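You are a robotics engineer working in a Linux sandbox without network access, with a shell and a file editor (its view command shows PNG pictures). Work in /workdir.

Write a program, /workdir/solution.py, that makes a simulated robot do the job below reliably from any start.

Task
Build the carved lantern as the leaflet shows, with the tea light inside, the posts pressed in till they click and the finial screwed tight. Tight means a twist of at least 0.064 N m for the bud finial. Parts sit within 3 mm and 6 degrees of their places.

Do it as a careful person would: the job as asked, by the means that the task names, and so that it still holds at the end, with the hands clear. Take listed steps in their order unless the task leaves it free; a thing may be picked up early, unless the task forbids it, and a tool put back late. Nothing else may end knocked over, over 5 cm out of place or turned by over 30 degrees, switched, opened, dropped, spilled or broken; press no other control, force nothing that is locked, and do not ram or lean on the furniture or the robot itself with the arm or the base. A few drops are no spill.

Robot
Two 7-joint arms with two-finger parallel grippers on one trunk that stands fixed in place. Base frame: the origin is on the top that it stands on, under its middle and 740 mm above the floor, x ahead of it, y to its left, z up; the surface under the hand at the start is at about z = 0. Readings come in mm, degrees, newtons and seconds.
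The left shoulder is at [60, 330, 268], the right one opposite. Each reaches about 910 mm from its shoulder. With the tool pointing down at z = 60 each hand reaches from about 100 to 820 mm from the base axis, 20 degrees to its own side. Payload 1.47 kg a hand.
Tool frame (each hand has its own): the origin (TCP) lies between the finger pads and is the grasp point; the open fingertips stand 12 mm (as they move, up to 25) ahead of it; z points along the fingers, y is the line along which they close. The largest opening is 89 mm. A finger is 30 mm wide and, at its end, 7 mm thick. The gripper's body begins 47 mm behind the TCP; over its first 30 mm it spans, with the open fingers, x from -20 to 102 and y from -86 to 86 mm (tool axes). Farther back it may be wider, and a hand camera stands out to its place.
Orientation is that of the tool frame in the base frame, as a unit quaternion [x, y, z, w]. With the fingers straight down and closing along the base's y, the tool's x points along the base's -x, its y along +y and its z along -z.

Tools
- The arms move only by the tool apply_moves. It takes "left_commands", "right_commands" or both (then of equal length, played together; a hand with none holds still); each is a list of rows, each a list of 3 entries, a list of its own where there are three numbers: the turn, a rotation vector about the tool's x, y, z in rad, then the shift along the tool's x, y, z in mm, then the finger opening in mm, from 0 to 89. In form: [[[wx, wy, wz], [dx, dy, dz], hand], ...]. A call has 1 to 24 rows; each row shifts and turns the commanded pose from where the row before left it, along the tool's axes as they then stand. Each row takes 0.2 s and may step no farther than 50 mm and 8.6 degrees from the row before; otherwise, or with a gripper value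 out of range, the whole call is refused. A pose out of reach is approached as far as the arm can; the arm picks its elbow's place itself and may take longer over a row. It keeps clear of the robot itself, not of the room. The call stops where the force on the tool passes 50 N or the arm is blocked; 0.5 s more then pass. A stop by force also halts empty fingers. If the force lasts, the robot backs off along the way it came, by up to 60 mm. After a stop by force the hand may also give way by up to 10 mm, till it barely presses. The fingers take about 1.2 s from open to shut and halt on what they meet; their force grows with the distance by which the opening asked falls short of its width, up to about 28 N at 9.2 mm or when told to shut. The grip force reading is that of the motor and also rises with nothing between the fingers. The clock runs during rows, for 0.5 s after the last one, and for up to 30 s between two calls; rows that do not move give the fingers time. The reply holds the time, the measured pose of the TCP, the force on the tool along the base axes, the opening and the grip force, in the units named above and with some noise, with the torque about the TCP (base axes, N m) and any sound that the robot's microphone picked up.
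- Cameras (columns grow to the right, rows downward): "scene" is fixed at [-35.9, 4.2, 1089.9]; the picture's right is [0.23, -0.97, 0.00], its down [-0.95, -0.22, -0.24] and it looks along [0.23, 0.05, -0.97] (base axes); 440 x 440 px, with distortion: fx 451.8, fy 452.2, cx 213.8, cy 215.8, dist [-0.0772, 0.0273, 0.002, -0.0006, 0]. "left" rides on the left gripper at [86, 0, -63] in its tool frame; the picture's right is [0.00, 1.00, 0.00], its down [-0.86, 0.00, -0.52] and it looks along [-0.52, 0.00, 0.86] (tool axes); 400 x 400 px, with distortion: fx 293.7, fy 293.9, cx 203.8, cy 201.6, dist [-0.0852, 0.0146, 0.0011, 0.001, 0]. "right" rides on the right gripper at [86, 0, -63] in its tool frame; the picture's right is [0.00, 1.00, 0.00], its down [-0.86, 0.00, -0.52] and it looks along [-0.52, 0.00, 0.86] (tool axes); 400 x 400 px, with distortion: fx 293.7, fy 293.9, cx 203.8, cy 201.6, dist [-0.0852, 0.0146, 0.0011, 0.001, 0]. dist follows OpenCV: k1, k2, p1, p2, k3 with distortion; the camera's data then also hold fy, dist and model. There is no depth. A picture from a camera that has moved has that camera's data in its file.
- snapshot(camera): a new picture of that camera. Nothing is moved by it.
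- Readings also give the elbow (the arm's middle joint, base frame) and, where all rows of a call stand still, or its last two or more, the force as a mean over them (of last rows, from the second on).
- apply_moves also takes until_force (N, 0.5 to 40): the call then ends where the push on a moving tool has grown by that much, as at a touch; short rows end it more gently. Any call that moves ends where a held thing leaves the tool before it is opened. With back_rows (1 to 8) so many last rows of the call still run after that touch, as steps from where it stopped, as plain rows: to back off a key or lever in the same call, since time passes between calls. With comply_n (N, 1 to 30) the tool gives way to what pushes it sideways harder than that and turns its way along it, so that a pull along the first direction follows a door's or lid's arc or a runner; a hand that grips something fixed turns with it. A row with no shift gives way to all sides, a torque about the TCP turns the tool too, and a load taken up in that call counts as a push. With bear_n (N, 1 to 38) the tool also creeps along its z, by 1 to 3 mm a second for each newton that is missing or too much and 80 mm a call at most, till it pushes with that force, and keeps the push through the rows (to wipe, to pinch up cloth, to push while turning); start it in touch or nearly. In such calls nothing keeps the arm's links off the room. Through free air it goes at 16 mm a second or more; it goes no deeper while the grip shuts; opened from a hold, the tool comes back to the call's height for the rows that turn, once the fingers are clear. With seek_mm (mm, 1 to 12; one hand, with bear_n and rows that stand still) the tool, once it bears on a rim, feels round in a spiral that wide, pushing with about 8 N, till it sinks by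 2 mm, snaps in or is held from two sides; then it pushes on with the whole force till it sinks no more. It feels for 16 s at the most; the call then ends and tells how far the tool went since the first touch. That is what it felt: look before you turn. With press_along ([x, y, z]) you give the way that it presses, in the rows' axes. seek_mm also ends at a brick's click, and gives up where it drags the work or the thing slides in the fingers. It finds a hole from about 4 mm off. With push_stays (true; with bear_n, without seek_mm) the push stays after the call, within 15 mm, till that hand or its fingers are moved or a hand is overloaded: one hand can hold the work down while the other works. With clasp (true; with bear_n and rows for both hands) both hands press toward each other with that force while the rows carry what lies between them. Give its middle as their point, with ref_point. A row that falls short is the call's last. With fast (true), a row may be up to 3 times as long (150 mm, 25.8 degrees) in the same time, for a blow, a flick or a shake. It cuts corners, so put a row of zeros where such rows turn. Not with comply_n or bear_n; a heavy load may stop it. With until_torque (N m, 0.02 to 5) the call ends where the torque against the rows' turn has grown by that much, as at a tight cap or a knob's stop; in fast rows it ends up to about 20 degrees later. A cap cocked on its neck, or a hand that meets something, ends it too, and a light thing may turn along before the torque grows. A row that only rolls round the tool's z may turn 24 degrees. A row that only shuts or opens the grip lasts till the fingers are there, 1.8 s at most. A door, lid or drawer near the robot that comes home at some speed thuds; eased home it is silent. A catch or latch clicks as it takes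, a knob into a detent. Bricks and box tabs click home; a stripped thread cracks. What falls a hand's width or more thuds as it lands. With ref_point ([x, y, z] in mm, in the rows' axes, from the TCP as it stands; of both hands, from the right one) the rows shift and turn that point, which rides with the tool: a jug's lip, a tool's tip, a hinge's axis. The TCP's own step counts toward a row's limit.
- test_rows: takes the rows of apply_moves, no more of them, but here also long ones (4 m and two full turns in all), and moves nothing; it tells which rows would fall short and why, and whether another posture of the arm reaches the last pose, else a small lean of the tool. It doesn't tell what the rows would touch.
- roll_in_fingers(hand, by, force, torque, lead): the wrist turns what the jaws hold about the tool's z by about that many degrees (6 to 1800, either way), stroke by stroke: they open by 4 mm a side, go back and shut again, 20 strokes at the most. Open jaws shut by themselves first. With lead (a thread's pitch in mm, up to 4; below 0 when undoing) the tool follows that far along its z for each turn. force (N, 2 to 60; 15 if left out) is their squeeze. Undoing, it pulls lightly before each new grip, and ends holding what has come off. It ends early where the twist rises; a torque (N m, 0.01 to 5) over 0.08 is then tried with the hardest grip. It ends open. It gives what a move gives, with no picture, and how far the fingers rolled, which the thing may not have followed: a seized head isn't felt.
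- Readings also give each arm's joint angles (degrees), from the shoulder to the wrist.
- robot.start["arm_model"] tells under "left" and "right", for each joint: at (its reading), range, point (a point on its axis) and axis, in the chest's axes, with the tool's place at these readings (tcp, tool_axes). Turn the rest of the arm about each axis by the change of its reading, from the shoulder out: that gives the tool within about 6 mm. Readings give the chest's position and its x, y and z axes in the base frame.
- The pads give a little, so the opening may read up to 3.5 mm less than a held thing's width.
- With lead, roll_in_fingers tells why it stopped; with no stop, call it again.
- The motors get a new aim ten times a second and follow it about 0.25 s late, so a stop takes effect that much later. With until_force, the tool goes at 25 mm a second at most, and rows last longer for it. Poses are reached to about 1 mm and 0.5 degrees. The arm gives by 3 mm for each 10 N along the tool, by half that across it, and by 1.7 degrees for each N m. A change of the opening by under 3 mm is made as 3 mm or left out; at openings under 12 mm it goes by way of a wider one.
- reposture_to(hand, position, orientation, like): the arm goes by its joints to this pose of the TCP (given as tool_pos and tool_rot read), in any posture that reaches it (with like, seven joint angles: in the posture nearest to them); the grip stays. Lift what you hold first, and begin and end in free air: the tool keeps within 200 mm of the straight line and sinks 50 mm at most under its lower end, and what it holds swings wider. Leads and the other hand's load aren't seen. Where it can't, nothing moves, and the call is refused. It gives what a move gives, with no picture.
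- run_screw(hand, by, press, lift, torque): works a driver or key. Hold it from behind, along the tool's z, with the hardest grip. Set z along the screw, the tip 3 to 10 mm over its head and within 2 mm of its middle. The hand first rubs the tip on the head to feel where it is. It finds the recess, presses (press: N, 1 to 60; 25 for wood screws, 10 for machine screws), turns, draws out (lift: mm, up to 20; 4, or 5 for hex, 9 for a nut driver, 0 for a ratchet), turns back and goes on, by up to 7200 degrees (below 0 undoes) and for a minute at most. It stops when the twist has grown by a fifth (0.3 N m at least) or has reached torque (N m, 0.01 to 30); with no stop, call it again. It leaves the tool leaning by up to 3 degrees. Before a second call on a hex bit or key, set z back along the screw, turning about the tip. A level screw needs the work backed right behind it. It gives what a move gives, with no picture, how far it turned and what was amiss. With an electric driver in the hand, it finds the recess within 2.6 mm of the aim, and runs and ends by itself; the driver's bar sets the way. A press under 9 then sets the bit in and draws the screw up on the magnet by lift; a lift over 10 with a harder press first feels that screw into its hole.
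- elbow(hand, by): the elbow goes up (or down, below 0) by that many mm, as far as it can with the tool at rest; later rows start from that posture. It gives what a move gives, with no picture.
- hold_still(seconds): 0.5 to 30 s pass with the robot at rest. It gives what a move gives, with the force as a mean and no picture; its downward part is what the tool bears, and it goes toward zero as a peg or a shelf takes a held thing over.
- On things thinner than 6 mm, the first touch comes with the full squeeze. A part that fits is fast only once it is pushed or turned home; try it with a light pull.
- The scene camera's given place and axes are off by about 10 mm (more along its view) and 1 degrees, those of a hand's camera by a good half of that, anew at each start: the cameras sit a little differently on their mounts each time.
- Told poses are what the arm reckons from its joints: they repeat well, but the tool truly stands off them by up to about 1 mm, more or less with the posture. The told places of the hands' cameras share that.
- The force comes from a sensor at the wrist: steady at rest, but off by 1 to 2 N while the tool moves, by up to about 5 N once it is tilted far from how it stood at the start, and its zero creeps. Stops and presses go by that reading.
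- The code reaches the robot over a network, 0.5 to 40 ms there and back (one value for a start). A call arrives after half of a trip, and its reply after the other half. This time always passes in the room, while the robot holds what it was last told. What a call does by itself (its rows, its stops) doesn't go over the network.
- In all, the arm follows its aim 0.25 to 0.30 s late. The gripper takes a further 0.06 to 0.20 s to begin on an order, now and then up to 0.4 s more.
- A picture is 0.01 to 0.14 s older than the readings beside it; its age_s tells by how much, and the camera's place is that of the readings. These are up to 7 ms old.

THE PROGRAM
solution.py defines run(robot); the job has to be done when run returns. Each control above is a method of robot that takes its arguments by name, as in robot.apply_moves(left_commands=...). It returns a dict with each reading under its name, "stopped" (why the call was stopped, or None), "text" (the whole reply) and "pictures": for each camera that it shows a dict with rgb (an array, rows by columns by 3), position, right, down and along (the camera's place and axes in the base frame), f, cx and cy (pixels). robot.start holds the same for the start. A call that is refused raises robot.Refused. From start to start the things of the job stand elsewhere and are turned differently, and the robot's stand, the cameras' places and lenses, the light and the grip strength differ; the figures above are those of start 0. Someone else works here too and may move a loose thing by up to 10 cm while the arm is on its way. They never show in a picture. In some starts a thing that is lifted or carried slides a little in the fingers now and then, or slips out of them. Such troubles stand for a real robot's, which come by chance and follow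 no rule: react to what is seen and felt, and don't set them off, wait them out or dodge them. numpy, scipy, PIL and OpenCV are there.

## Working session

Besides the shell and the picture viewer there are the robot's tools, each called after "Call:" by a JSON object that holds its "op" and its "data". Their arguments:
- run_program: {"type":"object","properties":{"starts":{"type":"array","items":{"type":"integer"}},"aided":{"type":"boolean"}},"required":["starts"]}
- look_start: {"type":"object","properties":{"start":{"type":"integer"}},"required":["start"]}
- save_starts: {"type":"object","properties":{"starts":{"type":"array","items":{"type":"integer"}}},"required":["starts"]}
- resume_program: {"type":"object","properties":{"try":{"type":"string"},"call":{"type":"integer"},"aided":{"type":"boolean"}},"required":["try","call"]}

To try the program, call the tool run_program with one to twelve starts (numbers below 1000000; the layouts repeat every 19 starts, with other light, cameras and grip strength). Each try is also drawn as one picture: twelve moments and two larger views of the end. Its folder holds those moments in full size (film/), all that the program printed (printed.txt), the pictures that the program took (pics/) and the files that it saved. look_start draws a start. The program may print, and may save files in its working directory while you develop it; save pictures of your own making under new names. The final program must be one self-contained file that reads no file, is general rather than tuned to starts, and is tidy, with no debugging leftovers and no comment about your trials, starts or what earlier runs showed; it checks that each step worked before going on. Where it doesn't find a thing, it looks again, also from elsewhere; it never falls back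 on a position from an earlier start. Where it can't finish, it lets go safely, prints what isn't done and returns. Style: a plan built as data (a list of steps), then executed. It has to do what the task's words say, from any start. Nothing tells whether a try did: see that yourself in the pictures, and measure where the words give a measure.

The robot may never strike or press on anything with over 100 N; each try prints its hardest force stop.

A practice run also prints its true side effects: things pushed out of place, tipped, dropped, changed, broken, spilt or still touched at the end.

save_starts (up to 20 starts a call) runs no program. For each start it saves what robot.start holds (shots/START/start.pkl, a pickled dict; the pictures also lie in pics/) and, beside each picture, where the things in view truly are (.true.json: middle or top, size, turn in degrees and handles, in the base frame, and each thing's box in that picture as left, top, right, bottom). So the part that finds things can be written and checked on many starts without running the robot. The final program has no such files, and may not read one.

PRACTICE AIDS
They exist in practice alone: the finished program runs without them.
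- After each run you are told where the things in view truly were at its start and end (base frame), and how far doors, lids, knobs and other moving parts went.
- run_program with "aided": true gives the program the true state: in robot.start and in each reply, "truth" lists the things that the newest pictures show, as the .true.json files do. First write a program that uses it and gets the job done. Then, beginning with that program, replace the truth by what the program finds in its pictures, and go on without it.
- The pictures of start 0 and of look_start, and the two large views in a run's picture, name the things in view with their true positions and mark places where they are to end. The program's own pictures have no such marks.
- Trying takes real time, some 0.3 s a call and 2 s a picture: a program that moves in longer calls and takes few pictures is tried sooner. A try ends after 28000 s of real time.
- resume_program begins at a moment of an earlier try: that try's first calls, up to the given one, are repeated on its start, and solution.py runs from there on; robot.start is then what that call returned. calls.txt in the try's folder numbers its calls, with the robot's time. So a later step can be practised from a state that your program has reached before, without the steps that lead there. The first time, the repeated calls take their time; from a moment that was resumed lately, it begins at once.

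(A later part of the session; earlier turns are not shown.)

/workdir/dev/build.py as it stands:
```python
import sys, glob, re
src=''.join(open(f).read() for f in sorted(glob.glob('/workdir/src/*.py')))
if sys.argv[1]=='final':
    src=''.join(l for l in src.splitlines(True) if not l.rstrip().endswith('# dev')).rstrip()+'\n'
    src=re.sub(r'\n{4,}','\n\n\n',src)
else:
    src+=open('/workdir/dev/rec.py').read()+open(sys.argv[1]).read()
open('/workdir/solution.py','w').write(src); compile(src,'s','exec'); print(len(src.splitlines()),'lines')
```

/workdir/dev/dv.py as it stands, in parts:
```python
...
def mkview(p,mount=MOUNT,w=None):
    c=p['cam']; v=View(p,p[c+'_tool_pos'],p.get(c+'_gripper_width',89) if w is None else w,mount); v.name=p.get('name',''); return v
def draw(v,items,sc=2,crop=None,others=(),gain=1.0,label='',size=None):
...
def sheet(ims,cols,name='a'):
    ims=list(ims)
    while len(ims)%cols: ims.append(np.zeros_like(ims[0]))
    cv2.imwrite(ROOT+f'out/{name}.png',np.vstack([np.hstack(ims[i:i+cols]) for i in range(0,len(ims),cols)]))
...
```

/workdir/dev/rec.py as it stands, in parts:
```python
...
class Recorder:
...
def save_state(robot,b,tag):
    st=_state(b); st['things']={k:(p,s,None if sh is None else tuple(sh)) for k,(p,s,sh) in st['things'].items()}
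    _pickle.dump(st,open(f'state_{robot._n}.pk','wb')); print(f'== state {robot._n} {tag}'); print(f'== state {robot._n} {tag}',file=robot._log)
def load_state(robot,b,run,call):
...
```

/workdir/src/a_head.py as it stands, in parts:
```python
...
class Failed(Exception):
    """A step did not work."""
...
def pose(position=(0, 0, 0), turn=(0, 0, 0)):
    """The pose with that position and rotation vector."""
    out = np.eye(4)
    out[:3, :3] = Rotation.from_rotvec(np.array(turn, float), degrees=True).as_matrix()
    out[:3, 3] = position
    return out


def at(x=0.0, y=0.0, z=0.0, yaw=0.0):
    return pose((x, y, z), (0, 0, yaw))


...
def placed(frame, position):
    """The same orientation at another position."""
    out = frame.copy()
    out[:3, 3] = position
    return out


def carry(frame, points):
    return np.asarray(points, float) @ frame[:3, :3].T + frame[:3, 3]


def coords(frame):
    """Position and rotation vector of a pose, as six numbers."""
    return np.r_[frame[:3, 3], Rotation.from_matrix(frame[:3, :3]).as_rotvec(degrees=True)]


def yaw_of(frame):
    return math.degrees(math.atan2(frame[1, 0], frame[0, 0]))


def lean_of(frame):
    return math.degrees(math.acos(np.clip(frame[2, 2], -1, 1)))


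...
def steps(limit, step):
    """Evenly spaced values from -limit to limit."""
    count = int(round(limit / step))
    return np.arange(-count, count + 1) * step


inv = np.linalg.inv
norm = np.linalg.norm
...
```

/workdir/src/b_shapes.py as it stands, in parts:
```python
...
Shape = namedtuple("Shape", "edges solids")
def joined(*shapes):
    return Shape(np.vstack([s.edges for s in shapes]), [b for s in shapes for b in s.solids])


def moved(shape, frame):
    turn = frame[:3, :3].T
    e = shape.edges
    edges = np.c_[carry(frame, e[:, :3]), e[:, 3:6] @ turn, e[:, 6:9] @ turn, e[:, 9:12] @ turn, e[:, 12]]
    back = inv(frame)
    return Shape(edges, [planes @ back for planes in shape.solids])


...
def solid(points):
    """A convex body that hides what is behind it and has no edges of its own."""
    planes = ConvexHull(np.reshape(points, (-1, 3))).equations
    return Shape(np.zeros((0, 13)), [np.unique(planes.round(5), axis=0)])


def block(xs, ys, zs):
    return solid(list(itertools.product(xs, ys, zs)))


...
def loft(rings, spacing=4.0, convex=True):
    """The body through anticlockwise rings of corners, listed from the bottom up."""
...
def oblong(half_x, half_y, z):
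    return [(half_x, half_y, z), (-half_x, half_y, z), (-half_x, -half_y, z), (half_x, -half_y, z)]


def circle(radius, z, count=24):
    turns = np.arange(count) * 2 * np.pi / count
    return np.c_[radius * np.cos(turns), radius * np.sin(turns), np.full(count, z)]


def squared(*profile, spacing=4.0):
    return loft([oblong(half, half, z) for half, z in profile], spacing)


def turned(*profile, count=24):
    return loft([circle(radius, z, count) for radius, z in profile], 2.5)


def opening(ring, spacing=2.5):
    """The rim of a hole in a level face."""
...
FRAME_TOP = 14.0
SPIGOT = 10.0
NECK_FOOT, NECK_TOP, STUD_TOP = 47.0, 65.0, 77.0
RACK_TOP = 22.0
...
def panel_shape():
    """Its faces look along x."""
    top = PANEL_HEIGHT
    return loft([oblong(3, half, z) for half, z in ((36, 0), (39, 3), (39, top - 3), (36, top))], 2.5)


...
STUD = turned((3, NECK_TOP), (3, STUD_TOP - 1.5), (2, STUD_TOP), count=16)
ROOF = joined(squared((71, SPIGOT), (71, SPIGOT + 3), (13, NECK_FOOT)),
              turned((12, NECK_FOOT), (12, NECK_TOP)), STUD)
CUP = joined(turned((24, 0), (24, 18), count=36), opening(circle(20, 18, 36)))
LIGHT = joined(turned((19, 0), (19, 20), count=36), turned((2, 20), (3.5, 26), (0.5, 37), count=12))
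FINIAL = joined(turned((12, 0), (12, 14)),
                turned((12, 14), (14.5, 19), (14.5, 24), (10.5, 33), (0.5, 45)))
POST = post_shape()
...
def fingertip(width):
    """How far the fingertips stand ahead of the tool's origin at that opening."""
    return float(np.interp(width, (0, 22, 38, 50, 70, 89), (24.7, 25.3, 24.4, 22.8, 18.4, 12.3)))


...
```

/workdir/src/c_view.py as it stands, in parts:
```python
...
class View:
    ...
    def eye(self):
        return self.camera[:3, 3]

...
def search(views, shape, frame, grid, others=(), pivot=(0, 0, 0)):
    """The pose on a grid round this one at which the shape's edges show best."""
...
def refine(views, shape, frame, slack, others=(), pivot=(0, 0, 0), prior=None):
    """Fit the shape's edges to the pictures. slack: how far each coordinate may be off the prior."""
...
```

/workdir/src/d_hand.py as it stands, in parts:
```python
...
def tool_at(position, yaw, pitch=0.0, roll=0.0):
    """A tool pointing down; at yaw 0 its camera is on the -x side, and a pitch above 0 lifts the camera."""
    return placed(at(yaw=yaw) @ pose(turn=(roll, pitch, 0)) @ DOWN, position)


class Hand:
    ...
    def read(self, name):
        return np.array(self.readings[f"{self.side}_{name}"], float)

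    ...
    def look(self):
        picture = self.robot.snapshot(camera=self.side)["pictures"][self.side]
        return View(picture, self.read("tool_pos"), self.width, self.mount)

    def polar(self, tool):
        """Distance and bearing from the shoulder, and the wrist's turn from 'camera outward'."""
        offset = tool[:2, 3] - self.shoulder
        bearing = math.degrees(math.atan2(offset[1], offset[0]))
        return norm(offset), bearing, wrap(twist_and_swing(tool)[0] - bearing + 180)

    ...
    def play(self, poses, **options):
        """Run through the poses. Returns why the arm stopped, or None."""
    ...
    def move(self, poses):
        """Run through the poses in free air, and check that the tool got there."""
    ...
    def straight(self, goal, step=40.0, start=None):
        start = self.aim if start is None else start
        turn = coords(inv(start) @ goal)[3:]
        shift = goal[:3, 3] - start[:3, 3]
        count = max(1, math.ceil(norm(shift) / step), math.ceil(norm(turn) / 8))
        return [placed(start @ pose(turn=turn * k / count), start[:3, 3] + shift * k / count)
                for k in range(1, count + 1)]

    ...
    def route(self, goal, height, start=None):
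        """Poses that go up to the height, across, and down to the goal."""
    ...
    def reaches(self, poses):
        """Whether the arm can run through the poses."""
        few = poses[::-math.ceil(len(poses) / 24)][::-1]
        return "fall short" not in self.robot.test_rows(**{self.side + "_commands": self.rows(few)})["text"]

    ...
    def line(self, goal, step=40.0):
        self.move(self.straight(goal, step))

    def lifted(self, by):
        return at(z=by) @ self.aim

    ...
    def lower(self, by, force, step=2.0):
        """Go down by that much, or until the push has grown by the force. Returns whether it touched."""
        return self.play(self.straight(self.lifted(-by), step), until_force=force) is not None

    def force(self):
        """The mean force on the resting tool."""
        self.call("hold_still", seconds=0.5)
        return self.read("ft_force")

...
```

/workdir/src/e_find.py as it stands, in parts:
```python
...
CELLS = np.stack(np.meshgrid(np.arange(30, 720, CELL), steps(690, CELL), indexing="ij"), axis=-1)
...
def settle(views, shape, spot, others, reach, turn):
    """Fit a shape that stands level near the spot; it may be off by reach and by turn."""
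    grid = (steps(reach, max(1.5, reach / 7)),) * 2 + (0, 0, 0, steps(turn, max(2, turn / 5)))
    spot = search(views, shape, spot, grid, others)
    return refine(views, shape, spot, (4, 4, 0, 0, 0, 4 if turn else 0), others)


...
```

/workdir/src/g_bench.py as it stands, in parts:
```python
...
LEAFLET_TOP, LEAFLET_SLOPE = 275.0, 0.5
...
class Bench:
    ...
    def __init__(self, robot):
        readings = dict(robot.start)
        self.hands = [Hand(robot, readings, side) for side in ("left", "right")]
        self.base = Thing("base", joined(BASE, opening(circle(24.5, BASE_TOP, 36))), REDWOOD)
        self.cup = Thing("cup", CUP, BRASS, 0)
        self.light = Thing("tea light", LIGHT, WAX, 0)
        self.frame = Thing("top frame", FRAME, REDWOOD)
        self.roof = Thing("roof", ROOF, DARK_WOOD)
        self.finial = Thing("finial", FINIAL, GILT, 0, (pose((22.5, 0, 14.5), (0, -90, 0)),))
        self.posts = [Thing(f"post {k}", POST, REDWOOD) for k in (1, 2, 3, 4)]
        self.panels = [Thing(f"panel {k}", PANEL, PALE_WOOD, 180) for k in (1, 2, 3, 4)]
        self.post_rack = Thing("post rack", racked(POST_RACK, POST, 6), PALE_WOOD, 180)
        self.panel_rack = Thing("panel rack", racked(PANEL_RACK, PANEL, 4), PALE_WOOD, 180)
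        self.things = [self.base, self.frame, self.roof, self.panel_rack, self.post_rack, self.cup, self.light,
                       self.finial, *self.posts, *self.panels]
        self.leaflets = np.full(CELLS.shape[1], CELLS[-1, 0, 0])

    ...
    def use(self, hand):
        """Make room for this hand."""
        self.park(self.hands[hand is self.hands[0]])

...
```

View /workdir/out/b.png

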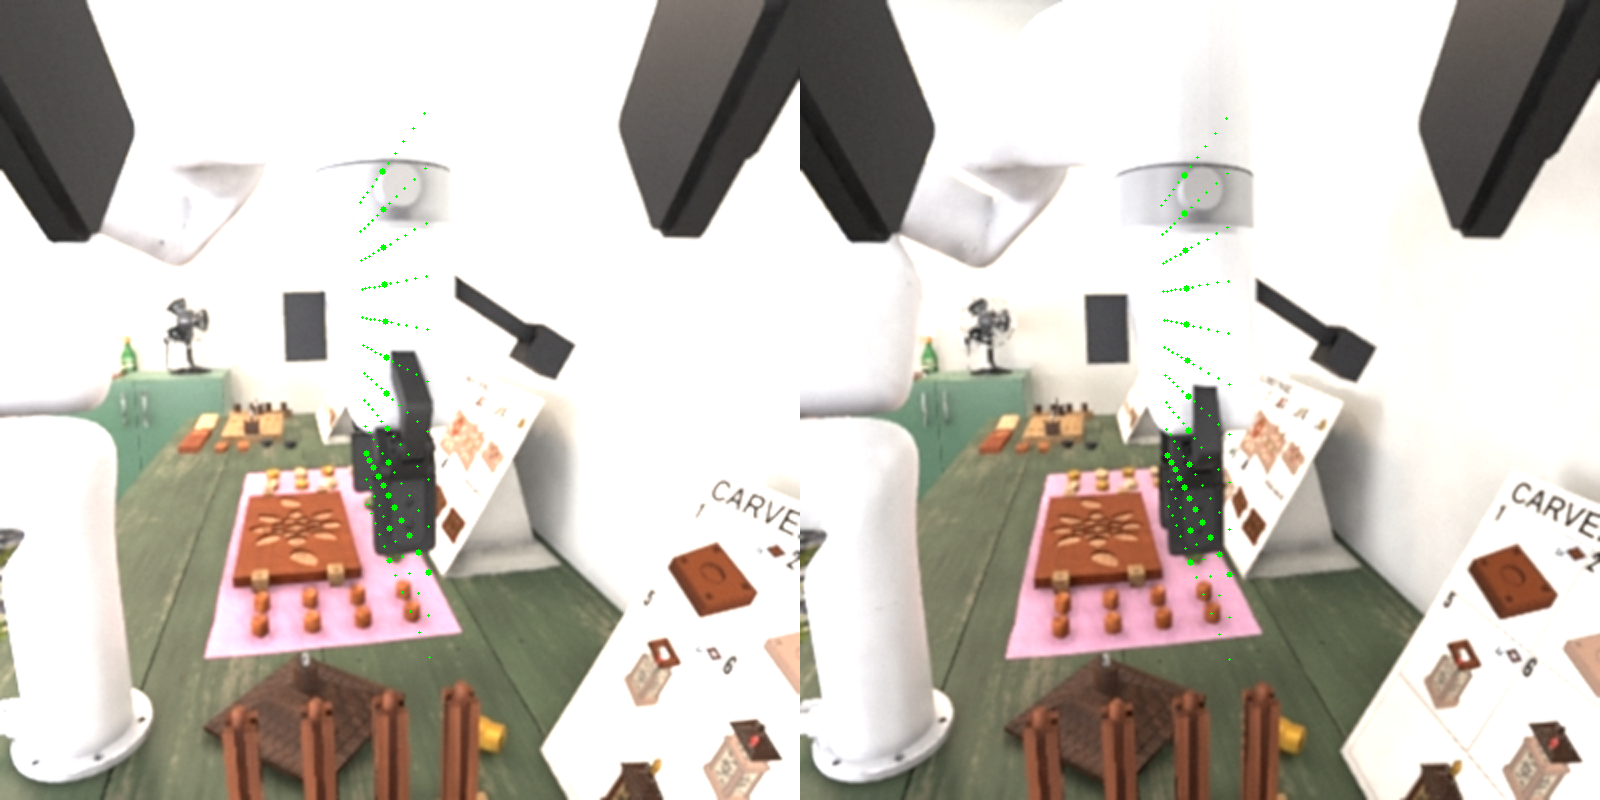

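```bash
cd /workdir; python3 - <<'E'
s=open('src/b_shapes.py').read()
s=s.replace("SPIGOT = 10.0","SPIGOT = 7.0").replace("NECK_FOOT, NECK_TOP, STUD_TOP = 47.0, 65.0, 77.0","NECK_FOOT, NECK_TOP, STUD_TOP = 45.0, 65.5, 77.0")
s=s.replace('''ROOF = joined(squared((71, SPIGOT), (71, SPIGOT + 3), (13, NECK_FOOT)),
              turned((12, NECK_FOOT), (12, NECK_TOP)), STUD)''','''ROOF = joined(squared((71.3, SPIGOT), (71.3, 13)), solid([oblong(62, 62, 13), oblong(12, 12, NECK_FOOT - 2)]),
              turned((11.8, NECK_FOOT), (11.8, NECK_TOP)), STUD)''')
s=s.replace("turned((12, 14), (14.5, 19), (14.5, 24), (10.5, 33), (0.5, 45)))","turned((12.8, 14), (14.5, 19), (14.5, 25), (12, 32), (7.9, 38), (0.5, 45)))")
s=s.replace("opening(circle(20, 18, 36))","opening(circle(19.7, 18, 36))")
s+='''

def cloud(xs, ys, zs, spacing=9.0):
    """Points on the surface of a box."""
    axes = [np.linspace(low, high, 1 + math.ceil(abs(high - low) / spacing)) for low, high in (xs, ys, zs)]
    points = np.array(list(itertools.product(*axes)))
    return points[((points == points.min(axis=0)) | (points == points.max(axis=0))).any(axis=1)]


WRIST = np.vstack([circle(radius, z) for radius, first, last in ((39, 77, 200), (62, 200, 310))
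                   for z in np.arange(-first, -last, -12)]
                  + [cloud((66, 102), (-16, 16), (-82, -47)), cloud((-20, 20), (-38, 38), (-77, -47))])


def hand_points(width):
    """Points on the outside of the hand, in the tool frame."""
    tip, half = fingertip(width), width / 2
    finger = np.vstack([cloud((-15, 15), (half, half + 9), (tip - 40, tip)),
                        cloud((-19, 19), (half + 5, half + 42), (-77, tip - 38))])
    return np.vstack([finger, finger * (1, -1, 1), WRIST])
'''
open('src/b_shapes.py','w').write(s)
E
cat > src/h_job.py <<'E'


# ---------------------------------------------------------------- the job

class Moved(Failed):
    """A thing is not where the plan had it."""


# pose: the tool in the thing's frame; opening: of the fingers before they shut; width: of what they then hold;
# back: how far behind the grip the hand pauses for a look.
Grip = namedtuple("Grip", "pose opening width back")

POLE = block((-90, 75), (-55, 55), (0, 1200))
COLUMNS = [moved(turned((58, 0), (58, 330), count=12), at(60, y)) for y in (330, -330)]
FIXTURES = joined(POLE, *COLUMNS).solids

# Sideways offsets with which a part is offered to its place, one for each attempt.
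OFFERS = ((0, 0), (0, 0), (0.7, 0), (0, 0.7), (-0.7, 0), (0, -0.7), (0, 0), (1, 1), (-1, -1), (1, -1), (-1, 1),
          (1.5, 0), (-1.5, 0), (0, 1.5), (0, -1.5))


def grips_from_above(z, step, opening, width, back, y=0.0):
    return [Grip(at(yaw=yaw) @ tool_at((0, y, z), flip), opening, width, back)
            for yaw in range(0, 360, step) for flip in ((0, 180) if y else (0,))]


class Job(Bench):

    # ------------------------------------------------------------ room and reach

    def room(self, points, solids):
        """The least distance from the points to the solids, the robot's stand and the leaflets."""
        foot = np.interp(points[:, 1], CELLS[0, :, 1], self.leaflets)
        gaps = [np.maximum(0.9 * (foot + LEAFLET_SLOPE * points[:, 2] - points[:, 0]), points[:, 2] - LEAFLET_TOP)]
        gaps += [(points @ planes[:, :3].T + planes[:, 3]).max(axis=1) for planes in solids + FIXTURES]
        return min(gap.min() for gap in gaps)

    def outline(self, hand):
        """Points on the hand and its load, in the tool frame."""
        if hand.load is None:
            return hand_points(hand.opening)
        return np.vstack([hand_points(hand.width), carry(hand.held, hand.load.shape.edges[::3, :3])])

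    def strain(self, hand, tool, opening, solids):
        """How awkward it is to come down to this pose of the tool; infinite where that can't be done."""
        radius, _, twist = hand.polar(tool)
        if abs(twist) > 150 or radius > 720:
            return math.inf
        points = carry(tool, hand_points(opening))
        room = self.room(np.vstack([points + (0, 0, z) for z in (0, 25, 60, 110)]), solids)
        if room < 3:
            return math.inf
        return (twist / 120) ** 4 + (radius / 520) ** 4 + (170 / radius) ** 4 + (max(0.0, 20 - room) / 8) ** 2

    def choose(self, thing, grips, goals):
        """The hand, grip and goal with which the thing is carried most easily."""
        solids, options = self.solids(thing), []
        for hand in self.hands:
            picks = [(self.strain(hand, thing.pose @ grip.pose, grip.opening, solids), grip) for grip in grips]
            for cost, grip in sorted(picks, key=lambda pick: pick[0])[:6]:
                for goal in goals if cost < math.inf else ():
                    total = cost + self.strain(hand, goal @ grip.pose, grip.width + 16, solids)
                    options.append((total + 0.3 * (hand.sign * hand.aim[1, 3] > 550), hand, grip, goal))
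        for cost, hand, grip, goal in sorted(options, key=lambda option: option[0])[:24]:
            if cost < math.inf:
                self.use(hand)
                start, end = thing.pose @ grip.pose, goal @ grip.pose
                if hand.reaches(hand.route(start, 200) + hand.route(end, end[2, 3] + 60, start)):
                    print("choose", thing.name, hand.side, round(cost, 2), np.round(hand.polar(start)), np.round(hand.polar(end)))  # dev
                    return hand, grip, goal
        raise Failed(f"there is no way to carry the {thing.name}")

    def travel(self, hand, goal):
        """Take the hand to the goal, over everything that is on the table."""
        points, solids = self.outline(hand), self.solids()
        tallest = max(carry(t.pose, t.shape.edges[:, :3])[:, 2].max() for t in self.things if t.pose is not None)
        hang = -min((points @ tool[2, :3]).min() for tool in (hand.aim, goal))
        for height in tallest + hang + np.array([25, 70, 130]):
            poses = hand.route(goal, height)
            if all(self.room(carry(tool, points), solids) > 10 for tool in poses if tool[2, 3] > height - 1):
                break
        hand.move(poses)

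    # ------------------------------------------------------------ looking

    def cover(self, hand, view, *but):
        """The solids that may hide something in the view."""
        load = moved(hand.load.shape, view.tool @ hand.held).solids if hand.load else []
        return self.solids(*but) + load

    def sight(self, hand, view, thing):
        """Fit a thing that lies loose to the view. Returns how far it was off, or None where it isn't there."""
        middle = carry(thing.pose, thing.shape.edges[:, :3]).mean(axis=0)
        spot = at(*middle[:2])
        turn = 6 if thing.symmetry or lean_of(thing.pose) > 30 else 0
        fit = settle([view], moved(thing.shape, inv(spot) @ thing.pose), spot, self.cover(hand, view, thing), 6, turn)
        print("sight", thing.name, coords(inv(spot) @ fit.pose), round(fit.score, 2), fit.count)  # dev
        if fit.score < 0.45 or fit.count < 15:
            return None
        thing.pose = fit.pose @ inv(spot) @ thing.pose
        return norm(fit.pose[:3, 3] - spot[:3, 3]) + 0.3 * abs(yaw_of(fit.pose))

    def sight_lantern(self, hand, view, reach=3.0):
        """Fit the lantern, as far as it is built, to the view. Returns whether it is there."""
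        parts = [thing for thing in self.things if thing.seat is not None]
        shape = joined(*[moved(part.shape, part.seat) for part in parts])
        others = self.cover(hand, view, *parts)
        level = at(*self.base.pose[:2, 3], 0, yaw_of(self.base.pose))
        spot = settle([view], shape, level, others, reach, 2).pose
        fit = refine([view], shape, spot, (2, 2, 0.4, 0.05, 0.05, 2), others)
        print("lantern", coords(fit.pose), round(fit.score, 2), fit.count)  # dev
        if fit.score < 0.4 or fit.count < 40:
            return False
        for part in parts:
            part.pose = fit.pose @ part.seat
        return True

    def sight_load(self, hand, view):
        """Fit the held thing to the view: it may have shifted and tipped between the fingers."""
        shape = moved(hand.load.shape, hand.held)
        tool = search([view], shape, view.tool, (steps(4, 1), 0, steps(6, 1), 0, steps(4, 1), 0))
        fit = refine([view], shape, tool, (2, 0.3, 2, 0.3, 2, 0.5))
        print("load", coords(inv(view.tool) @ fit.pose), round(fit.score, 2), fit.count)  # dev
        hand.held = inv(view.tool) @ fit.pose @ hand.held

    # ------------------------------------------------------------ taking and placing

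    def take(self, hand, thing, grip):
        """Pick the thing up."""
        hand.opening = grip.opening
        self.travel(hand, thing.pose @ grip.pose @ at(z=-grip.back))
        off = self.sight(hand, hand.look(), thing)
        if off is None or off > 6:
            raise Moved(f"the {thing.name} is not where it was")
        goal = thing.pose @ grip.pose
        hand.line(goal @ at(z=8 - grip.back))
        blocked = hand.play(hand.straight(goal, 8), until_force=5)
        off = self.sight(hand, hand.look(), thing)
        if blocked or off is None or off > 3:
            hand.line(goal @ at(z=-grip.back))
            raise Moved(f"the fingers did not get round the {thing.name}")
        hand.grip(0)
        if abs(hand.width - grip.width) > 4:
            hand.grip(grip.opening)
            hand.line(goal @ at(z=-grip.back))
            raise Moved(f"the fingers did not get hold of the {thing.name}")
        before = inv(hand.tool) @ thing.pose
        centred = at(y=-(before @ grip.pose)[1, 3]) @ before
        hand.load, hand.held, thing.pose = thing, centred, None
        hand.line(hand.lifted(25), 8)
        self.sight_load(hand, hand.look())

    def offer(self, hand, seat, entry, force):
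        """Lower the held part into its seat on the lantern; entry is how far above the seat it can meet a rim."""
        def tool_for(offset, height):
            return self.base.pose @ seat @ at(*offset, height) @ inv(hand.held)

        def error():
            return coords(inv(self.base.pose @ seat) @ hand.tool @ hand.held)

        for offset in OFFERS:
            hand.line(tool_for(offset, entry + 3), 12)
            view = hand.look()
            self.sight_load(hand, view)
            self.sight_lantern(hand, view)
            hand.line(tool_for(offset, entry + 2))
            a = error()  # dev
            touched = hand.play(hand.straight(tool_for(offset, max(-2, entry - 9)), 1.0), until_force=3)
            print("offer", offset, a, "->", error(), bool(touched))  # dev
            if not touched or error()[2] < max(2.5, entry - 7):
                break
            hand.line(hand.lifted(4))
        else:
            raise Failed(f"the {hand.load.name} does not go into its place")
        if not touched:
            hand.lower(error()[2] + 4, force, 3.0)
        print("down", error(), hand.heard)  # dev
        return error()[2]

    def let_go(self, hand, opening, seat=None):
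        thing = hand.load
        thing.seat, thing.pose = seat, hand.tool @ hand.held if seat is None else self.base.pose @ seat
        hand.load = None
        hand.grip(opening)

    def fit_part(self, thing, grips, seats, entry, force=4.0, standoff=0.0):
        hand, grip, goal = self.choose(thing, grips, [self.base.pose @ seat for seat in seats])
        seat = inv(self.base.pose) @ goal
        self.take(hand, thing, grip)
        self.travel(hand, self.base.pose @ seat @ at(z=entry + 25) @ inv(hand.held) @ at(-standoff))
        view = hand.look()
        self.sight_load(hand, view)
        if not self.sight_lantern(hand, view, 9):
            raise Failed("the lantern is not where it was")
        hand.line(self.base.pose @ seat @ at(z=entry + 25) @ inv(hand.held))
        self.offer(hand, seat, entry, force)
        self.let_go(hand, grip.width + 16, seat)
        hand.line(hand.lifted(grip.back), 15)
        return hand

    def press(self, hand, point, force):
        """Press down on a point with the shut fingertips. Returns the height at which they end."""
        hand.grip(0)
        tip = fingertip(0)
        hand.line(placed(hand.aim, point + (0, 0, tip + 8)))
        hand.lower(14, 3)
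        print("touch", hand.tool[2, 3] - tip)  # dev
        hand.lower(16, force, 1.0)
        print("pressed", hand.tool[2, 3] - tip, hand.read("ft_force"), hand.heard)  # dev
        hand.line(hand.lifted(25), 8)
E
sed -i 's/        self.cup = Thing("cup"/        self.base.seat = np.eye(4)\n        self.cup = Thing("cup"/' src/g_bench.py
cat > dev/x4.py <<'E'
def run(robot):
    robot=Recorder(robot); b=Job(robot); L,R=b.hands; robot.hands={'left':L,'right':R}
    load_state(robot,b,'011_start26',81); b.base.seat=np.eye(4)
    def mark(h,tag): h.heard=''; save_state(robot,b,tag)
    turns=lambda step:[at(yaw=a) for a in range(0,360,step)]
    h=b.fit_part(b.cup,grips_from_above(31,15,75,47,55),[at(z=20)@t for t in turns(30)],6); mark(h,'cup')
    h=b.fit_part(b.light,grips_from_above(36,15,65,38,60),[at(z=30)@t for t in turns(30)],8); mark(h,'light')
    for k,p in enumerate(b.posts):
        h=b.fit_part(p,grips_from_above(106,90,42,22,65),[at(yaw=90*k)@at(46,46,10)@t for t in turns(90)],16,6)
        b.press(h,carry(p.pose,(0,0,135)),26); mark(h,'post')
    for k,p in enumerate(b.panels):
        h=b.fit_part(p,[Grip(tool_at((0,0,108),a),26,6,45) for a in (90,-90)],[at(yaw=90*k)@at(46,0,26)@t for t in turns(180)],109,5); mark(h,'panel')
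E
python3 dev/build.py dev/x4.py
```

```text
1100 lines
```

Call:
{"op": "resume_program", "data": {"try": "011_start26", "call": 81, "aided": true}}

```text
start 26: the program ran to its end; ended at 462 s after 277 calls; force stops 0; side effects: none; picture: runs/012_start26/film.png
truly, at the start (base frame, mm): lantern base middle [244.0, 18.0, 13.0], turned -91.0 degrees; brass candle cup middle [411.0, 61.0, 9.0], turned 94.0 degrees; battery tea light middle [433.0, -9.0, 19.0], turned 100.0 degrees; pierced panel middle [231.0, -140.0, 57.0], turned -90.0 degrees; pierced panel middle [283.0, -140.0, 57.0], turned -90.0 degrees; pierced panel middle [335.0, -140.0, 57.0], turned -90.0 degrees; pierced panel middle [387.0, -140.0, 57.0], turned -90.0 degrees; top frame middle [272.0, -317.0, 7.0], turned 17.0 degrees; lantern roof middle [277.0, 316.0, 39.0], turned 139.0 degrees; grooved post middle [231.0, 160.0, 74.0], turned -90.0 degrees; grooved post middle [283.0, 160.0, 74.0], turned -90.0 degrees; grooved post middle [335.0, 160.0, 74.0], turned -90.0 degrees; grooved post middle [387.0, 160.0, 74.0], turned -90.0 degrees; bud finial middle [433.0, 254.0, 15.0], turned -38.0 degrees; carved lantern leaflet middle [583.0, 20.0, 133.0], turned -90.0 degrees; round petal middle [419.0, 488.0, 10.0], turned 89.0 degrees
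truly, at the end (base frame, mm): lantern base middle [244.0, 16.0, 13.0], turned -92.0 degrees; brass candle cup middle [244.0, 16.0, 29.0], turned 91.0 degrees; battery tea light middle [245.0, 15.0, 49.0], turned -172.0 degrees; pierced panel middle [246.0, 62.0, 79.0], turned -2.0 degrees; pierced panel middle [198.0, 18.0, 79.0], turned -92.0 degrees; pierced panel middle [242.0, -30.0, 79.0], turned 178.0 degrees; pierced panel middle [290.0, 14.0, 79.0], turned -92.0 degrees; top frame middle [272.0, -317.0, 7.0], turned 17.0 degrees; lantern roof middle [277.0, 316.0, 39.0], turned 139.0 degrees; grooved post middle [200.0, 64.0, 78.0], turned 177.0 degrees; grooved post middle [196.0, -28.0, 78.0], turned 178.0 degrees; grooved post middle [288.0, -32.0, 78.0], turned 177.0 degrees; grooved post middle [292.0, 60.0, 78.0], turned -93.0 degrees; bud finial middle [433.0, 254.0, 15.0], turned -38.0 degrees; carved lantern leaflet middle [583.0, 20.0, 133.0], turned -90.0 degrees; round petal middle [224.0, 548.0, 10.0], turned 101.0 degrees
97 114
load [-0.58  0.02 -1.79  0.1   3.42  0.09] 0.99 116
lantern [245.76  17.09  -0.1   -0.06  -0.01  89.03] 0.82 814
load [ 0.93  0.01  1.16 -0.01 -2.13 -0.08] 1.0 115
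lantern [245.54  16.92  -0.12  -0.06  -0.    89.05] 0.84 912
offer (0, 0) [ -0.45  -0.12 111.22   0.07   0.35   0.06] -> [ -0.34  -0.03 106.62  -0.04   0.24   0.17] True
load [-0.87  0.02 -0.8   0.02  1.8   0.01] 1.0 114
lantern [245.85  16.97  -0.35  -0.05  -0.01  89.05] 0.82 845
offer (0, 0) [ -0.06  -0.51 110.96  -0.23   0.23   0.17] -> [-0.32 -0.8  99.95 -0.11 -0.12  0.05] False
down [ 0.24 -0.54  1.76 -0.23 -0.23  0.05] 
== state 298 panel
choose panel 2 right 1.62 [293.  40.  50.] [375.  68.  21.]
sight panel 2 [-0.01 -1.36  0.    0.    0.   -0.38] 0.89 91
sight panel 2 [0.56 2.22 0.   0.   0.   0.3 ] 0.86 115
load [ 0.21  0.23 -1.18  0.1   1.07  0.21] 0.77 97
load [ 1.56 -0.16  0.63  0.07 -2.3   0.15] 0.88 87
lantern [245.37  16.39  -0.37  -0.04   0.09  88.91] 0.76 813
load [-1.58  0.08  1.93  0.03  0.51  0.15] 0.98 97
lantern [245.48  17.1   -0.41  -0.02   0.05  88.97] 0.79 831
offer (0, 0) [  0.19  -0.04 111.32  -0.03   0.03  -0.2 ] -> [  0.25  -0.08 100.33   0.05  -0.05  -0.04] False
down [ 0.57  1.2   1.83  0.05 -0.05 -0.04] 
== state 319 panel
choose panel 3 right 1.26 [334.  35.  56.] [353.  58. -60.]
sight panel 3 [0.13 2.51 0.   0.   0.   0.22] 0.78 104
sight panel 3 [ 0.03  0.08  0.    0.    0.   -0.13] 0.77 103
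load [-0.77  0.13 -2.57  0.1   2.45 -0.44] 0.91 89
load [ 0.62 -0.09 -0.64 -0.2  -3.03  0.25] 0.92 86
lantern [245.83  16.8   -0.39   0.01  -0.    88.92] 0.77 854
load [ 1.3  -0.05 -1.54 -0.11 -0.93 -0.12] 0.88 92
lantern [245.63  16.52  -0.47   0.04   0.02  88.92] 0.77 822
offer (0, 0) [  0.34   0.21 111.6    0.02  -0.26   0.03] -> [ -0.06   0.41 101.    -0.1   -0.26   0.03] False
down [-0.16 -0.15  6.1  -0.33  0.08 -0.08] 
== state 339 panel
choose panel 4 right 1.08 [378.  30.  60.] [416.  56.  33.]
sight panel 4 [ 0.09  0.94  0.    0.    0.   -0.13] 0.93 124
sight panel 4 [ 0.3  -0.23  0.    0.    0.    0.08] 0.95 127
load [ 0.55  0.17 -1.47  0.22  0.15 -0.  ] 0.97 106
load [ 2.45  0.33 -0.1  -0.05 -1.63 -0.76] 0.85 107
lantern [244.06  16.5   -0.36  -0.     0.03  88.03] 0.73 820
load [ 0.02  0.07  0.01 -0.   -0.07 -0.1 ] 0.86 108
lantern [244.18  16.67  -0.48   0.01   0.03  88.07] 0.72 780
offer (0, 0) [  0.67  -0.6  110.31  -0.32  -0.07   0.17] -> [  0.61   0.64 100.34   0.25  -0.14  -0.08] False
down [ 0.39  0.19 43.63  0.01 -0.23 -0.08] 
== state 358 panel
```

```bash
cd /workdir; git add -A src dev >/dev/null; git commit -qm wip; head -88 runs/012_start26/printed.txt | cut -c1-170; grep -n -A30 "state 339" runs/012_start26/log.txt | cut -c1-200 | tail -9
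```

```text
choose cup left 4.62 [443. -37.  -8.] [362. -60.  13.]
sight cup [0.43 1.08 0.   0.   0.   0.  ] 0.87 124
sight cup [-0.15 -0.43  0.    0.    0.    0.  ] 0.47 68
load [ 0.63 -0.04 -0.39  0.05 -0.74 -0.01] 0.7 97
load [ 0.01 -0.01  0.    0.05  0.09 -0.  ] 0.7 96
lantern [244.33  18.01   0.28  -0.01  -0.01  88.73] 0.92 157
load [-0.03  0.02  0.05 -0.   -0.08 -0.01] 0.79 108
lantern [244.29  17.91   0.38  -0.03  -0.02  88.72] 0.95 195
offer (0, 0) [ 0.84  0.1   7.96  0.01 -0.04 -0.09] -> [ 0.15 -0.52  4.56  0.01 -0.04 -0.09] True
load [-0.1   0.02  0.01 -0.04  0.28  0.  ] 0.79 109
lantern [244.4   17.8    0.49  -0.03  -0.02  88.75] 0.95 195
offer (0, 0) [ 0.63  0.24  7.75 -0.22 -0.21 -0.12] -> [ 0.04 -0.38  4.05 -0.22 -0.21 -0.12] True
load [-0.16  0.02  0.14 -0.05 -0.04 -0.01] 0.78 107
lantern [244.47  17.73   0.47  -0.02  -0.02  88.74] 0.92 185
offer (0.7, 0) [ 0.84  0.59  7.74  0.27  0.14 -0.  ] -> [ 0.64  0.54  5.03 -0.18 -0.05 -0.11] True
load [ 0.03 -0.   -0.06 -0.02  0.19  0.01] 0.79 109
lantern [244.39  17.63   0.41  -0.03  -0.02  88.75] 0.95 194
offer (0, 0.7) [-0.45  0.68  7.85  0.33 -0.07 -0.12] -> [-0.3   0.46 -0.25  0.12  0.02 -0.12] True
down [-0.3   0.46 -0.25  0.12  0.02 -0.12] 
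== state 114 cup
choose tea light left 4.86 [ 504.  -42. -108.] [363. -59.  -2.]
sight tea light [ 1.93 -0.21  0.    0.    0.    0.  ] 0.87 84
sight tea light [0.15 0.09 0.   0.   0.   0.  ] 0.58 57
load [ 0.15 -0.05 -1.54  0.02  1.72 -0.  ] 0.75 63
load [ 0.63 -0.04 -0.24 -0.03 -0.96 -0.  ] 0.69 58
lantern [244.42  18.25   0.45   0.01  -0.01  88.76] 0.88 188
load [ 0.15 -0.02 -0.01 -0.05 -0.29 -0.01] 0.65 55
lantern [244.65  17.93   0.44   0.    -0.02  88.74] 0.85 192
offer (0, 0) [-0.23 -0.62  9.94 -0.15  0.08  0.03] -> [-0.43 -0.83  0.74 -0.15  0.08  0.03] True
down [-0.43 -0.83  0.74 -0.15  0.08  0.03] 
== state 132 light
choose post 1 left 0.59 [241. -45.  45.] [300. -62. -29.]
sight post 1 [ 0.84  0.27  0.    0.    0.   -0.01] 0.88 116
sight post 1 [ 0.77 -0.19  0.    0.    0.   -0.26] 0.74 75
load [-0.02 -0.27  0.29  0.1   0.99 -0.01] 0.57 70
load [-1.42  0.21  3.02  0.26 -0.92 -0.16] 0.83 100
lantern [244.59  17.9    0.57   0.    -0.01  88.78] 0.76 213
load [-0.08  0.01  0.07 -0.02  0.06 -0.08] 0.81 97
lantern [244.49  17.77   0.43   0.01  -0.    88.75] 0.79 220
offer (0, 0) [-0.6   0.56 17.77  0.11  0.21 -0.18] -> [-0.49  0.36 13.17  0.11  0.21 -0.18] True
load [-0.07  0.02  0.05 -0.03  0.03 -0.03] 0.8 96
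lantern [244.55  17.87   0.6    0.01  -0.    88.72] 0.78 217
offer (0, 0) [ 0.56 -0.21 18.75 -0.23 -0.47 -0.12] -> [ 0.66 -0.3  13.15 -0.23 -0.47 -0.12] True
load [-0.06  0.01  0.07 -0.   -0.17 -0.  ] 0.82 99
lantern [244.53  17.72   0.61   0.01  -0.01  88.71] 0.78 215
offer (0.7, 0) [ 0.4  -0.18 17.78  0.08  0.19 -0.11] -> [ 0.92  0.03 13.77  0.25 -0.13  0.38] True
load [ 0.02 -0.02 -0.02 -0.02 -0.11 -0.09] 0.81 97
lantern [244.48  17.75   0.61   0.01  -0.01  88.74] 0.76 211
offer (0, 0.7) [ 0.73  0.36 17.99 -0.26 -0.19 -0.05] -> [ 0.64  0.15 14.19 -0.26 -0.19 -0.05] True
load [ 0.22  0.01 -0.08 -0.03 -0.27 -0.05] 0.78 93
lantern [244.53  18.06   0.54   0.01  -0.01  88.72] 0.74 206
offer (-0.7, 0) [-1.14  0.31 17.95  0.2   0.09  0.02] -> [-0.75  0.72 13.35  0.2   0.09  0.02] True
load [ 0.01 -0.03 -0.03 -0.05 -0.01 -0.04] 0.8 96
lantern [244.45  17.71   0.54   0.01  -0.    88.7 ] 0.76 210
offer (0, -0.7) [-0.05 -1.5  18.28 -0.35  0.1   0.08] -> [ 0.49 -0.93 14.88 -0.26  0.02  0.08] True
load [ 0.21  0.03  1.08  0.1  -0.02 -0.1 ] 0.8 96
lantern [244.66  17.59   0.5    0.    -0.    88.74] 0.78 217
offer (0, 0) [-0.21  0.67 18.36  0.32  0.21  0.14] -> [-0.46  0.21 13.16  0.24  0.29  0.14] True
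load [ 0.13 -0.01 -0.12 -0.02 -0.04 -0.06] 0.8 96
lantern [244.91  17.8    0.41   0.     0.    88.73] 0.79 221
offer (1, 1) [ 0.98  0.56 18.46 -0.18  0.09  0.21] -> [ 1.03  0.93 13.96 -0.1   0.01 -0.28] True
load [ 0.05  0.01 -0.   -0.02 -0.09 -0.03] 0.8 96
lantern [244.46  17.59   0.53   0.01  -0.    88.72] 0.78 216
offer (-1, -1) [-0.82  0.17 17.73  0.45 -0.15  0.25] -> [ 0.01 -0.43  7.83  0.13 -0.31 -0.24] False
down [ 0.2  -0.33  0.23  0.13 -0.31 -0.24] 
touch 147.60000000000002
pressed 146.5 [-0.5  0.9  1.5] heard: snap
== state 196 post
choose post 2 left 0.63 [280. -37.  37.] [383. -69. -22.]
sight post 2 [0.86 0.26 0.   0.   0.   0.1 ] 0.88 116
sight post 2 [ 0.72 -0.32  0.    0.    0.    0.87] 0.6 61
load [ 0.34 -0.22 -0.24 -0.16  0.32  0.27] 0.61 73
load [-1.39  0.03  0.8  -0.25 -0.42  0.23] 0.77 91
lantern [244.75  18.2    0.32   0.    -0.02  88.86] 0.79 254
load [-0.12  0.01  0.08 -0.05 -0.    0.07] 0.79 93
lantern [245.04  18.35  -0.06   0.01  -0.01  88.85] 0.79 207
offer (0, 0) [ 0.73 -0.7  17.82 -0.15  0.01  0.02] -> [0.11 0.59 7.02 0.18 0.01 0.02] False
down [0.06 0.54 0.92 0.26 0.09 0.02] 
touch 147.70000000000002
pressed 146.8 [-0.5  1.2  1.6] heard: snap
== state 220 post
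choose post 3 left 0.78 [323. -32.  32.] [426. -57. -34.]
sight post 3 [ 0.62  0.23  0.    0.    0.   -0.15] 0.85 112
sight post 3 [ 0.58 -0.21  0.    0.    0.    0.32] 0.7 71
load [-1.26 -0.    0.68 -0.19  0.03  0.15] 0.62 74
load [ 0.56 -0.05  1.16 -0.15  0.43  0.03] 0.68 81
lantern [245.59  17.79  -0.18   0.02  -0.09  89.24] 0.83 446
load [-0.26 -0.02  0.08 -0.07 -0.34  0.01] 0.69 82
279-351 t450.3 apply r [289.8  11.1 265.2] y-92.8 [0.05 1.38] F[0.0, -0.1, 0.1] T[0.01, 0.01, 0.01] w6.1 g27.3 J7 -33.2 el565  
280-352 t451.3 apply r [289.2  11.9 243.4] y-92.8 [-0.03  1.3 ] F[0.0, -0.1, 0.0] T[0.03, 0.01, 0.0] w6.1 g27.1 J7 -33.1 el565  
281-353 snap right # 62
282-354 t452.3 apply r [290.1  12.2 242. ] y-92.8 [-0.03  1.3 ] F[0.1, 0.0, 0.2] T[0.0, 0.03, 0.01] w6.1 g27.3 J7 -33.1 el565  
283-355 t455.0 apply r [289.9  12.4 232. ] y-93.0 [0.03 1.87] F[0.1, 0.0, 1.8] T[0.01, -0.02, 0.14] w6.1 g26.8 J7 -33.2 el565 {'until_force': 3} 
284-356 t459.7 apply r [289.5  12.4 175.3] y-93.0 [0.12 1.62] F[0.6, 0.8, -1.3] T[-0.01, -0.05, 0.03] w6.1 g27.0 J7 -32.9 el565 {'until_force': 5} ['TOUCH']
285-357 t460.6 apply r [289.5  12.7 176.4] y-92.9 [0.12 1.62] F[0.0, -0.1, 0.4] T[0.02, 0.01, 0.0] w22.0 g0.1 J7 -32.9 el565  
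286-358 t461.8 apply r [289.1  12.4 221.4] y-93.0 [0.12 1.79] F[-0.2, -0.2, 0.0] T[0.03, -0.03, -0.01] w22.0 g0.0 J7 -33.1 el566  
287-== state 358 panelbash: git: command not found
bash: git: command not found
```

```bash
cd /workdir/dev; python3 -c "
from dv import *
P=load(12,26); print(len(P))
sheet([draw(mkview(P[i]),[],1,label=f'#{i} '+P[i]['name']) for i in (1,4,10,13,34,37,-6,-5,-4,-3,-2,-1)],4)"
```

```text
63
```

View /workdir/out/a.png

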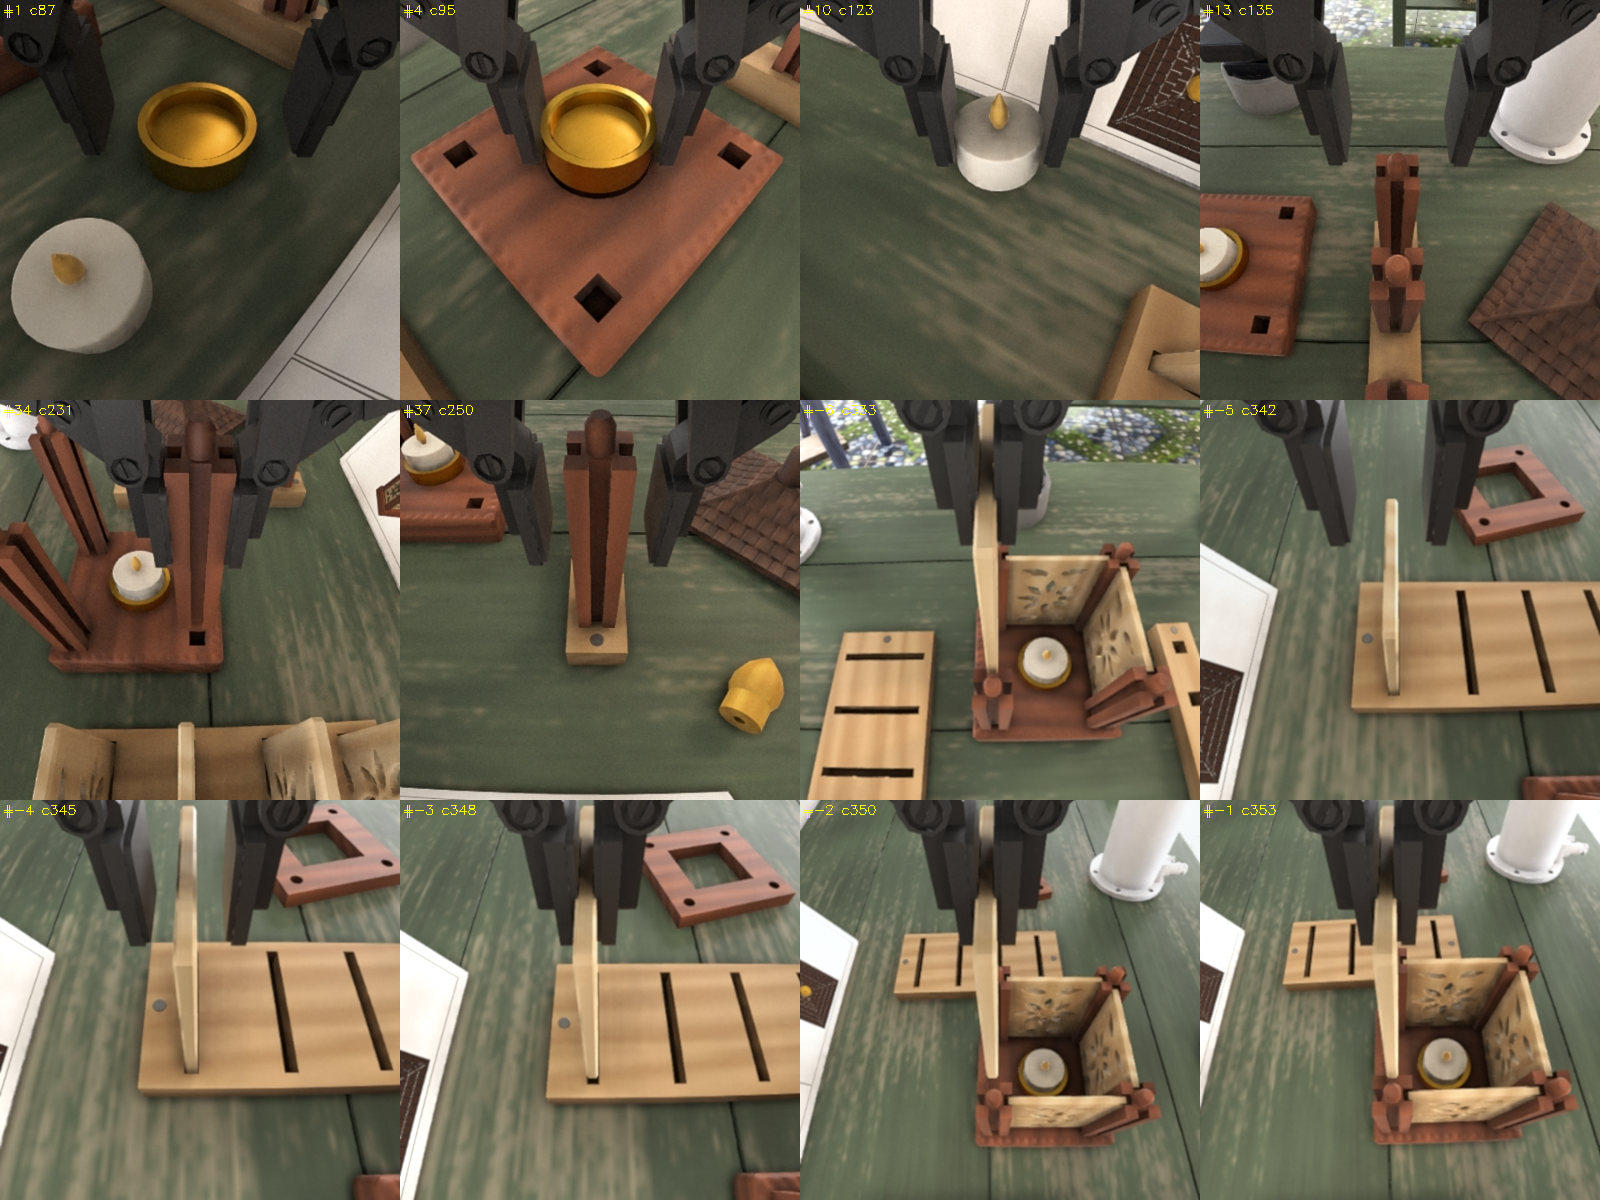

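```bash
cd /workdir; mkdir -p bak; cp -r src bak/src_$(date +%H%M)
python3 - <<'E'
s=open('src/h_job.py').read()
i=s.index('    def sight_load'); j=s.index('    # ------------------------------------------------------------ taking')
s=s[:i]+'''    def sight_load(self, hand, view):
        """Fit the held thing to the view: it may have slid and tipped between the fingers."""
        shape = moved(hand.load.shape, hand.held)
        fit = refine([view], shape, view.tool, (0.5, 0.3, 0.5, 0.2, 0.3, 0.3))
        tool = search([view], shape, view.tool, (steps(5, 1), 0, steps(9, 1), 0, steps(6, 1), 0))
        slid = refine([view], shape, tool, (2, 0.3, 2, 0.2, 2, 0.3))
        print("load", coords(inv(view.tool) @ fit.pose), round(fit.score, 2), fit.count, "|", coords(inv(view.tool) @ slid.pose), round(slid.score, 2), slid.count)  # dev
        if slid.score > fit.score + 0.08:
            fit = slid
        hand.held = inv(view.tool) @ fit.pose @ hand.held

'''+s[j:]
s=s.replace('''        hand.line(hand.lifted(25), 8)
        self.sight_load(hand, hand.look())
''','''        hand.line(hand.lifted(25), 8)
''')
s=s.replace("if fit.score < 0.45 or fit.count < 15:","if fit.score < 0.33 or fit.count < 15:")
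i=s.index('    def offer'); j=s.index('    def let_go')
s=s[:i]+'''    def offer(self, hand, seat, entry, force, standoff):
        """Lower the held part into its seat on the lantern; entry is how far above the seat it can meet a rim."""
        def tool_for(offset, height):
            return self.base.pose @ seat @ at(*offset, height) @ inv(hand.held)

        def error():
            return coords(inv(self.base.pose @ seat) @ hand.tool @ hand.held)

        def inside():
            return error()[2] < max(2.2, entry - 6)

        for offset in OFFERS:
            if standoff:
                hand.line(tool_for(offset, entry + 25), 12)
            hand.line(tool_for(offset, entry + (25 if standoff else 4)) @ at(-standoff), 25)
            view = hand.look()
            self.sight_load(hand, view)
            self.sight_lantern(hand, view)
            if standoff:
                hand.line(tool_for(offset, entry + 25), 25)
            hand.line(tool_for(offset, entry + 2.5), 12)
            a = error()  # dev
            touched = hand.play(hand.straight(tool_for(offset, max(-3, entry - 9)), 1.0), until_force=3)
            print("offer", offset, a, "->", error(), bool(touched))  # dev
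            if touched and not inside():
                hand.seek(2, 5)
                print("seek", error(), hand.readings["text"].splitlines()[0][:200])  # dev
            if not touched or inside():
                break
            hand.line(hand.lifted(4))
        else:
            raise Failed(f"the {hand.load.name} does not go into its place")
        hand.lower(error()[2] + 4, force, 3.0)
        print("down", error(), hand.heard)  # dev
        return error()[2]

'''+s[j:]
s=s.replace("self.offer(hand, seat, entry, force)","self.offer(hand, seat, entry, force, standoff)")
s=s.replace('''        hand.line(self.base.pose @ seat @ at(z=entry + 25) @ inv(hand.held))
        self.offer''','''        self.offer''')
open('src/h_job.py','w').write(s)
s=open('src/d_hand.py').read()
s=s.replace('''    def force(self):''','''    def seek(self, width, force):
        """Bear on a rim and feel round for the way in."""
        self.play([self.aim] * 2, bear_n=force, seek_mm=width)
        self.aim = self.tool

    def force(self):''')
open('src/d_hand.py','w').write(s)
s=open('src/b_shapes.py').read()
s=s.replace('''    return loft([oblong(3, half, z) for half, z in ((36, 0), (39, 3), (39, top - 3), (36, top))], 2.5)''','''    rings = [oblong(3, half, z) for half, z in ((36, 0), (39, 3), (39, top - 3), (36, top))]
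    coarse, fine = loft(rings, 3.5), loft(rings, 0.8).edges
    return joined(coarse, Shape(fine[np.abs(fine[:, 3]) > 0.9], []))''')
open('src/b_shapes.py','w').write(s)
E
cat > dev/x4.py <<'E'
def run(robot):
    global OFFERS
    robot=Recorder(robot); b=Job(robot); L,R=b.hands; robot.hands={'left':L,'right':R}
    load_state(robot,b,'012_start26',132); b.base.seat=np.eye(4)
    def mark(h,tag): h.heard=''; save_state(robot,b,tag)
    turns=lambda step:[at(yaw=a) for a in range(0,360,step)]
    O=OFFERS; T=[(1.3,0),(0,1.3),(-1,-1),(-1.5,0.7)]
    for k,p in enumerate(b.posts):
        OFFERS=(T[k],)+O
        h=b.fit_part(p,grips_from_above(106,90,42,22,65),[at(yaw=90*k)@at(46,46,10)@t for t in turns(90)],16,6)
        b.press(h,carry(p.pose,(0,0,135)),26); mark(h,'post')
    for k,p in enumerate(b.panels):
        OFFERS=((1.4*(-1)**k,0),)+O
        h=b.fit_part(p,[Grip(tool_at((0,0,108),a),26,6,45) for a in (90,-90)],[at(yaw=90*k)@at(46,0,26)@t for t in turns(180)],109,5); mark(h,'panel')
    OFFERS=O
    h=b.fit_part(b.frame,grips_from_above(28,90,58,29.5,60,46.25),[at(z=135)@t for t in turns(90)],10,8,60); mark(h,'frame')
    h=b.fit_part(b.roof,grips_from_above(72,15,55,23.5,60),[at(z=142)@t for t in turns(90)],7,8,110); mark(h,'roof')
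E
python3 dev/build.py dev/x4.py
```

```text
1122 lines
```

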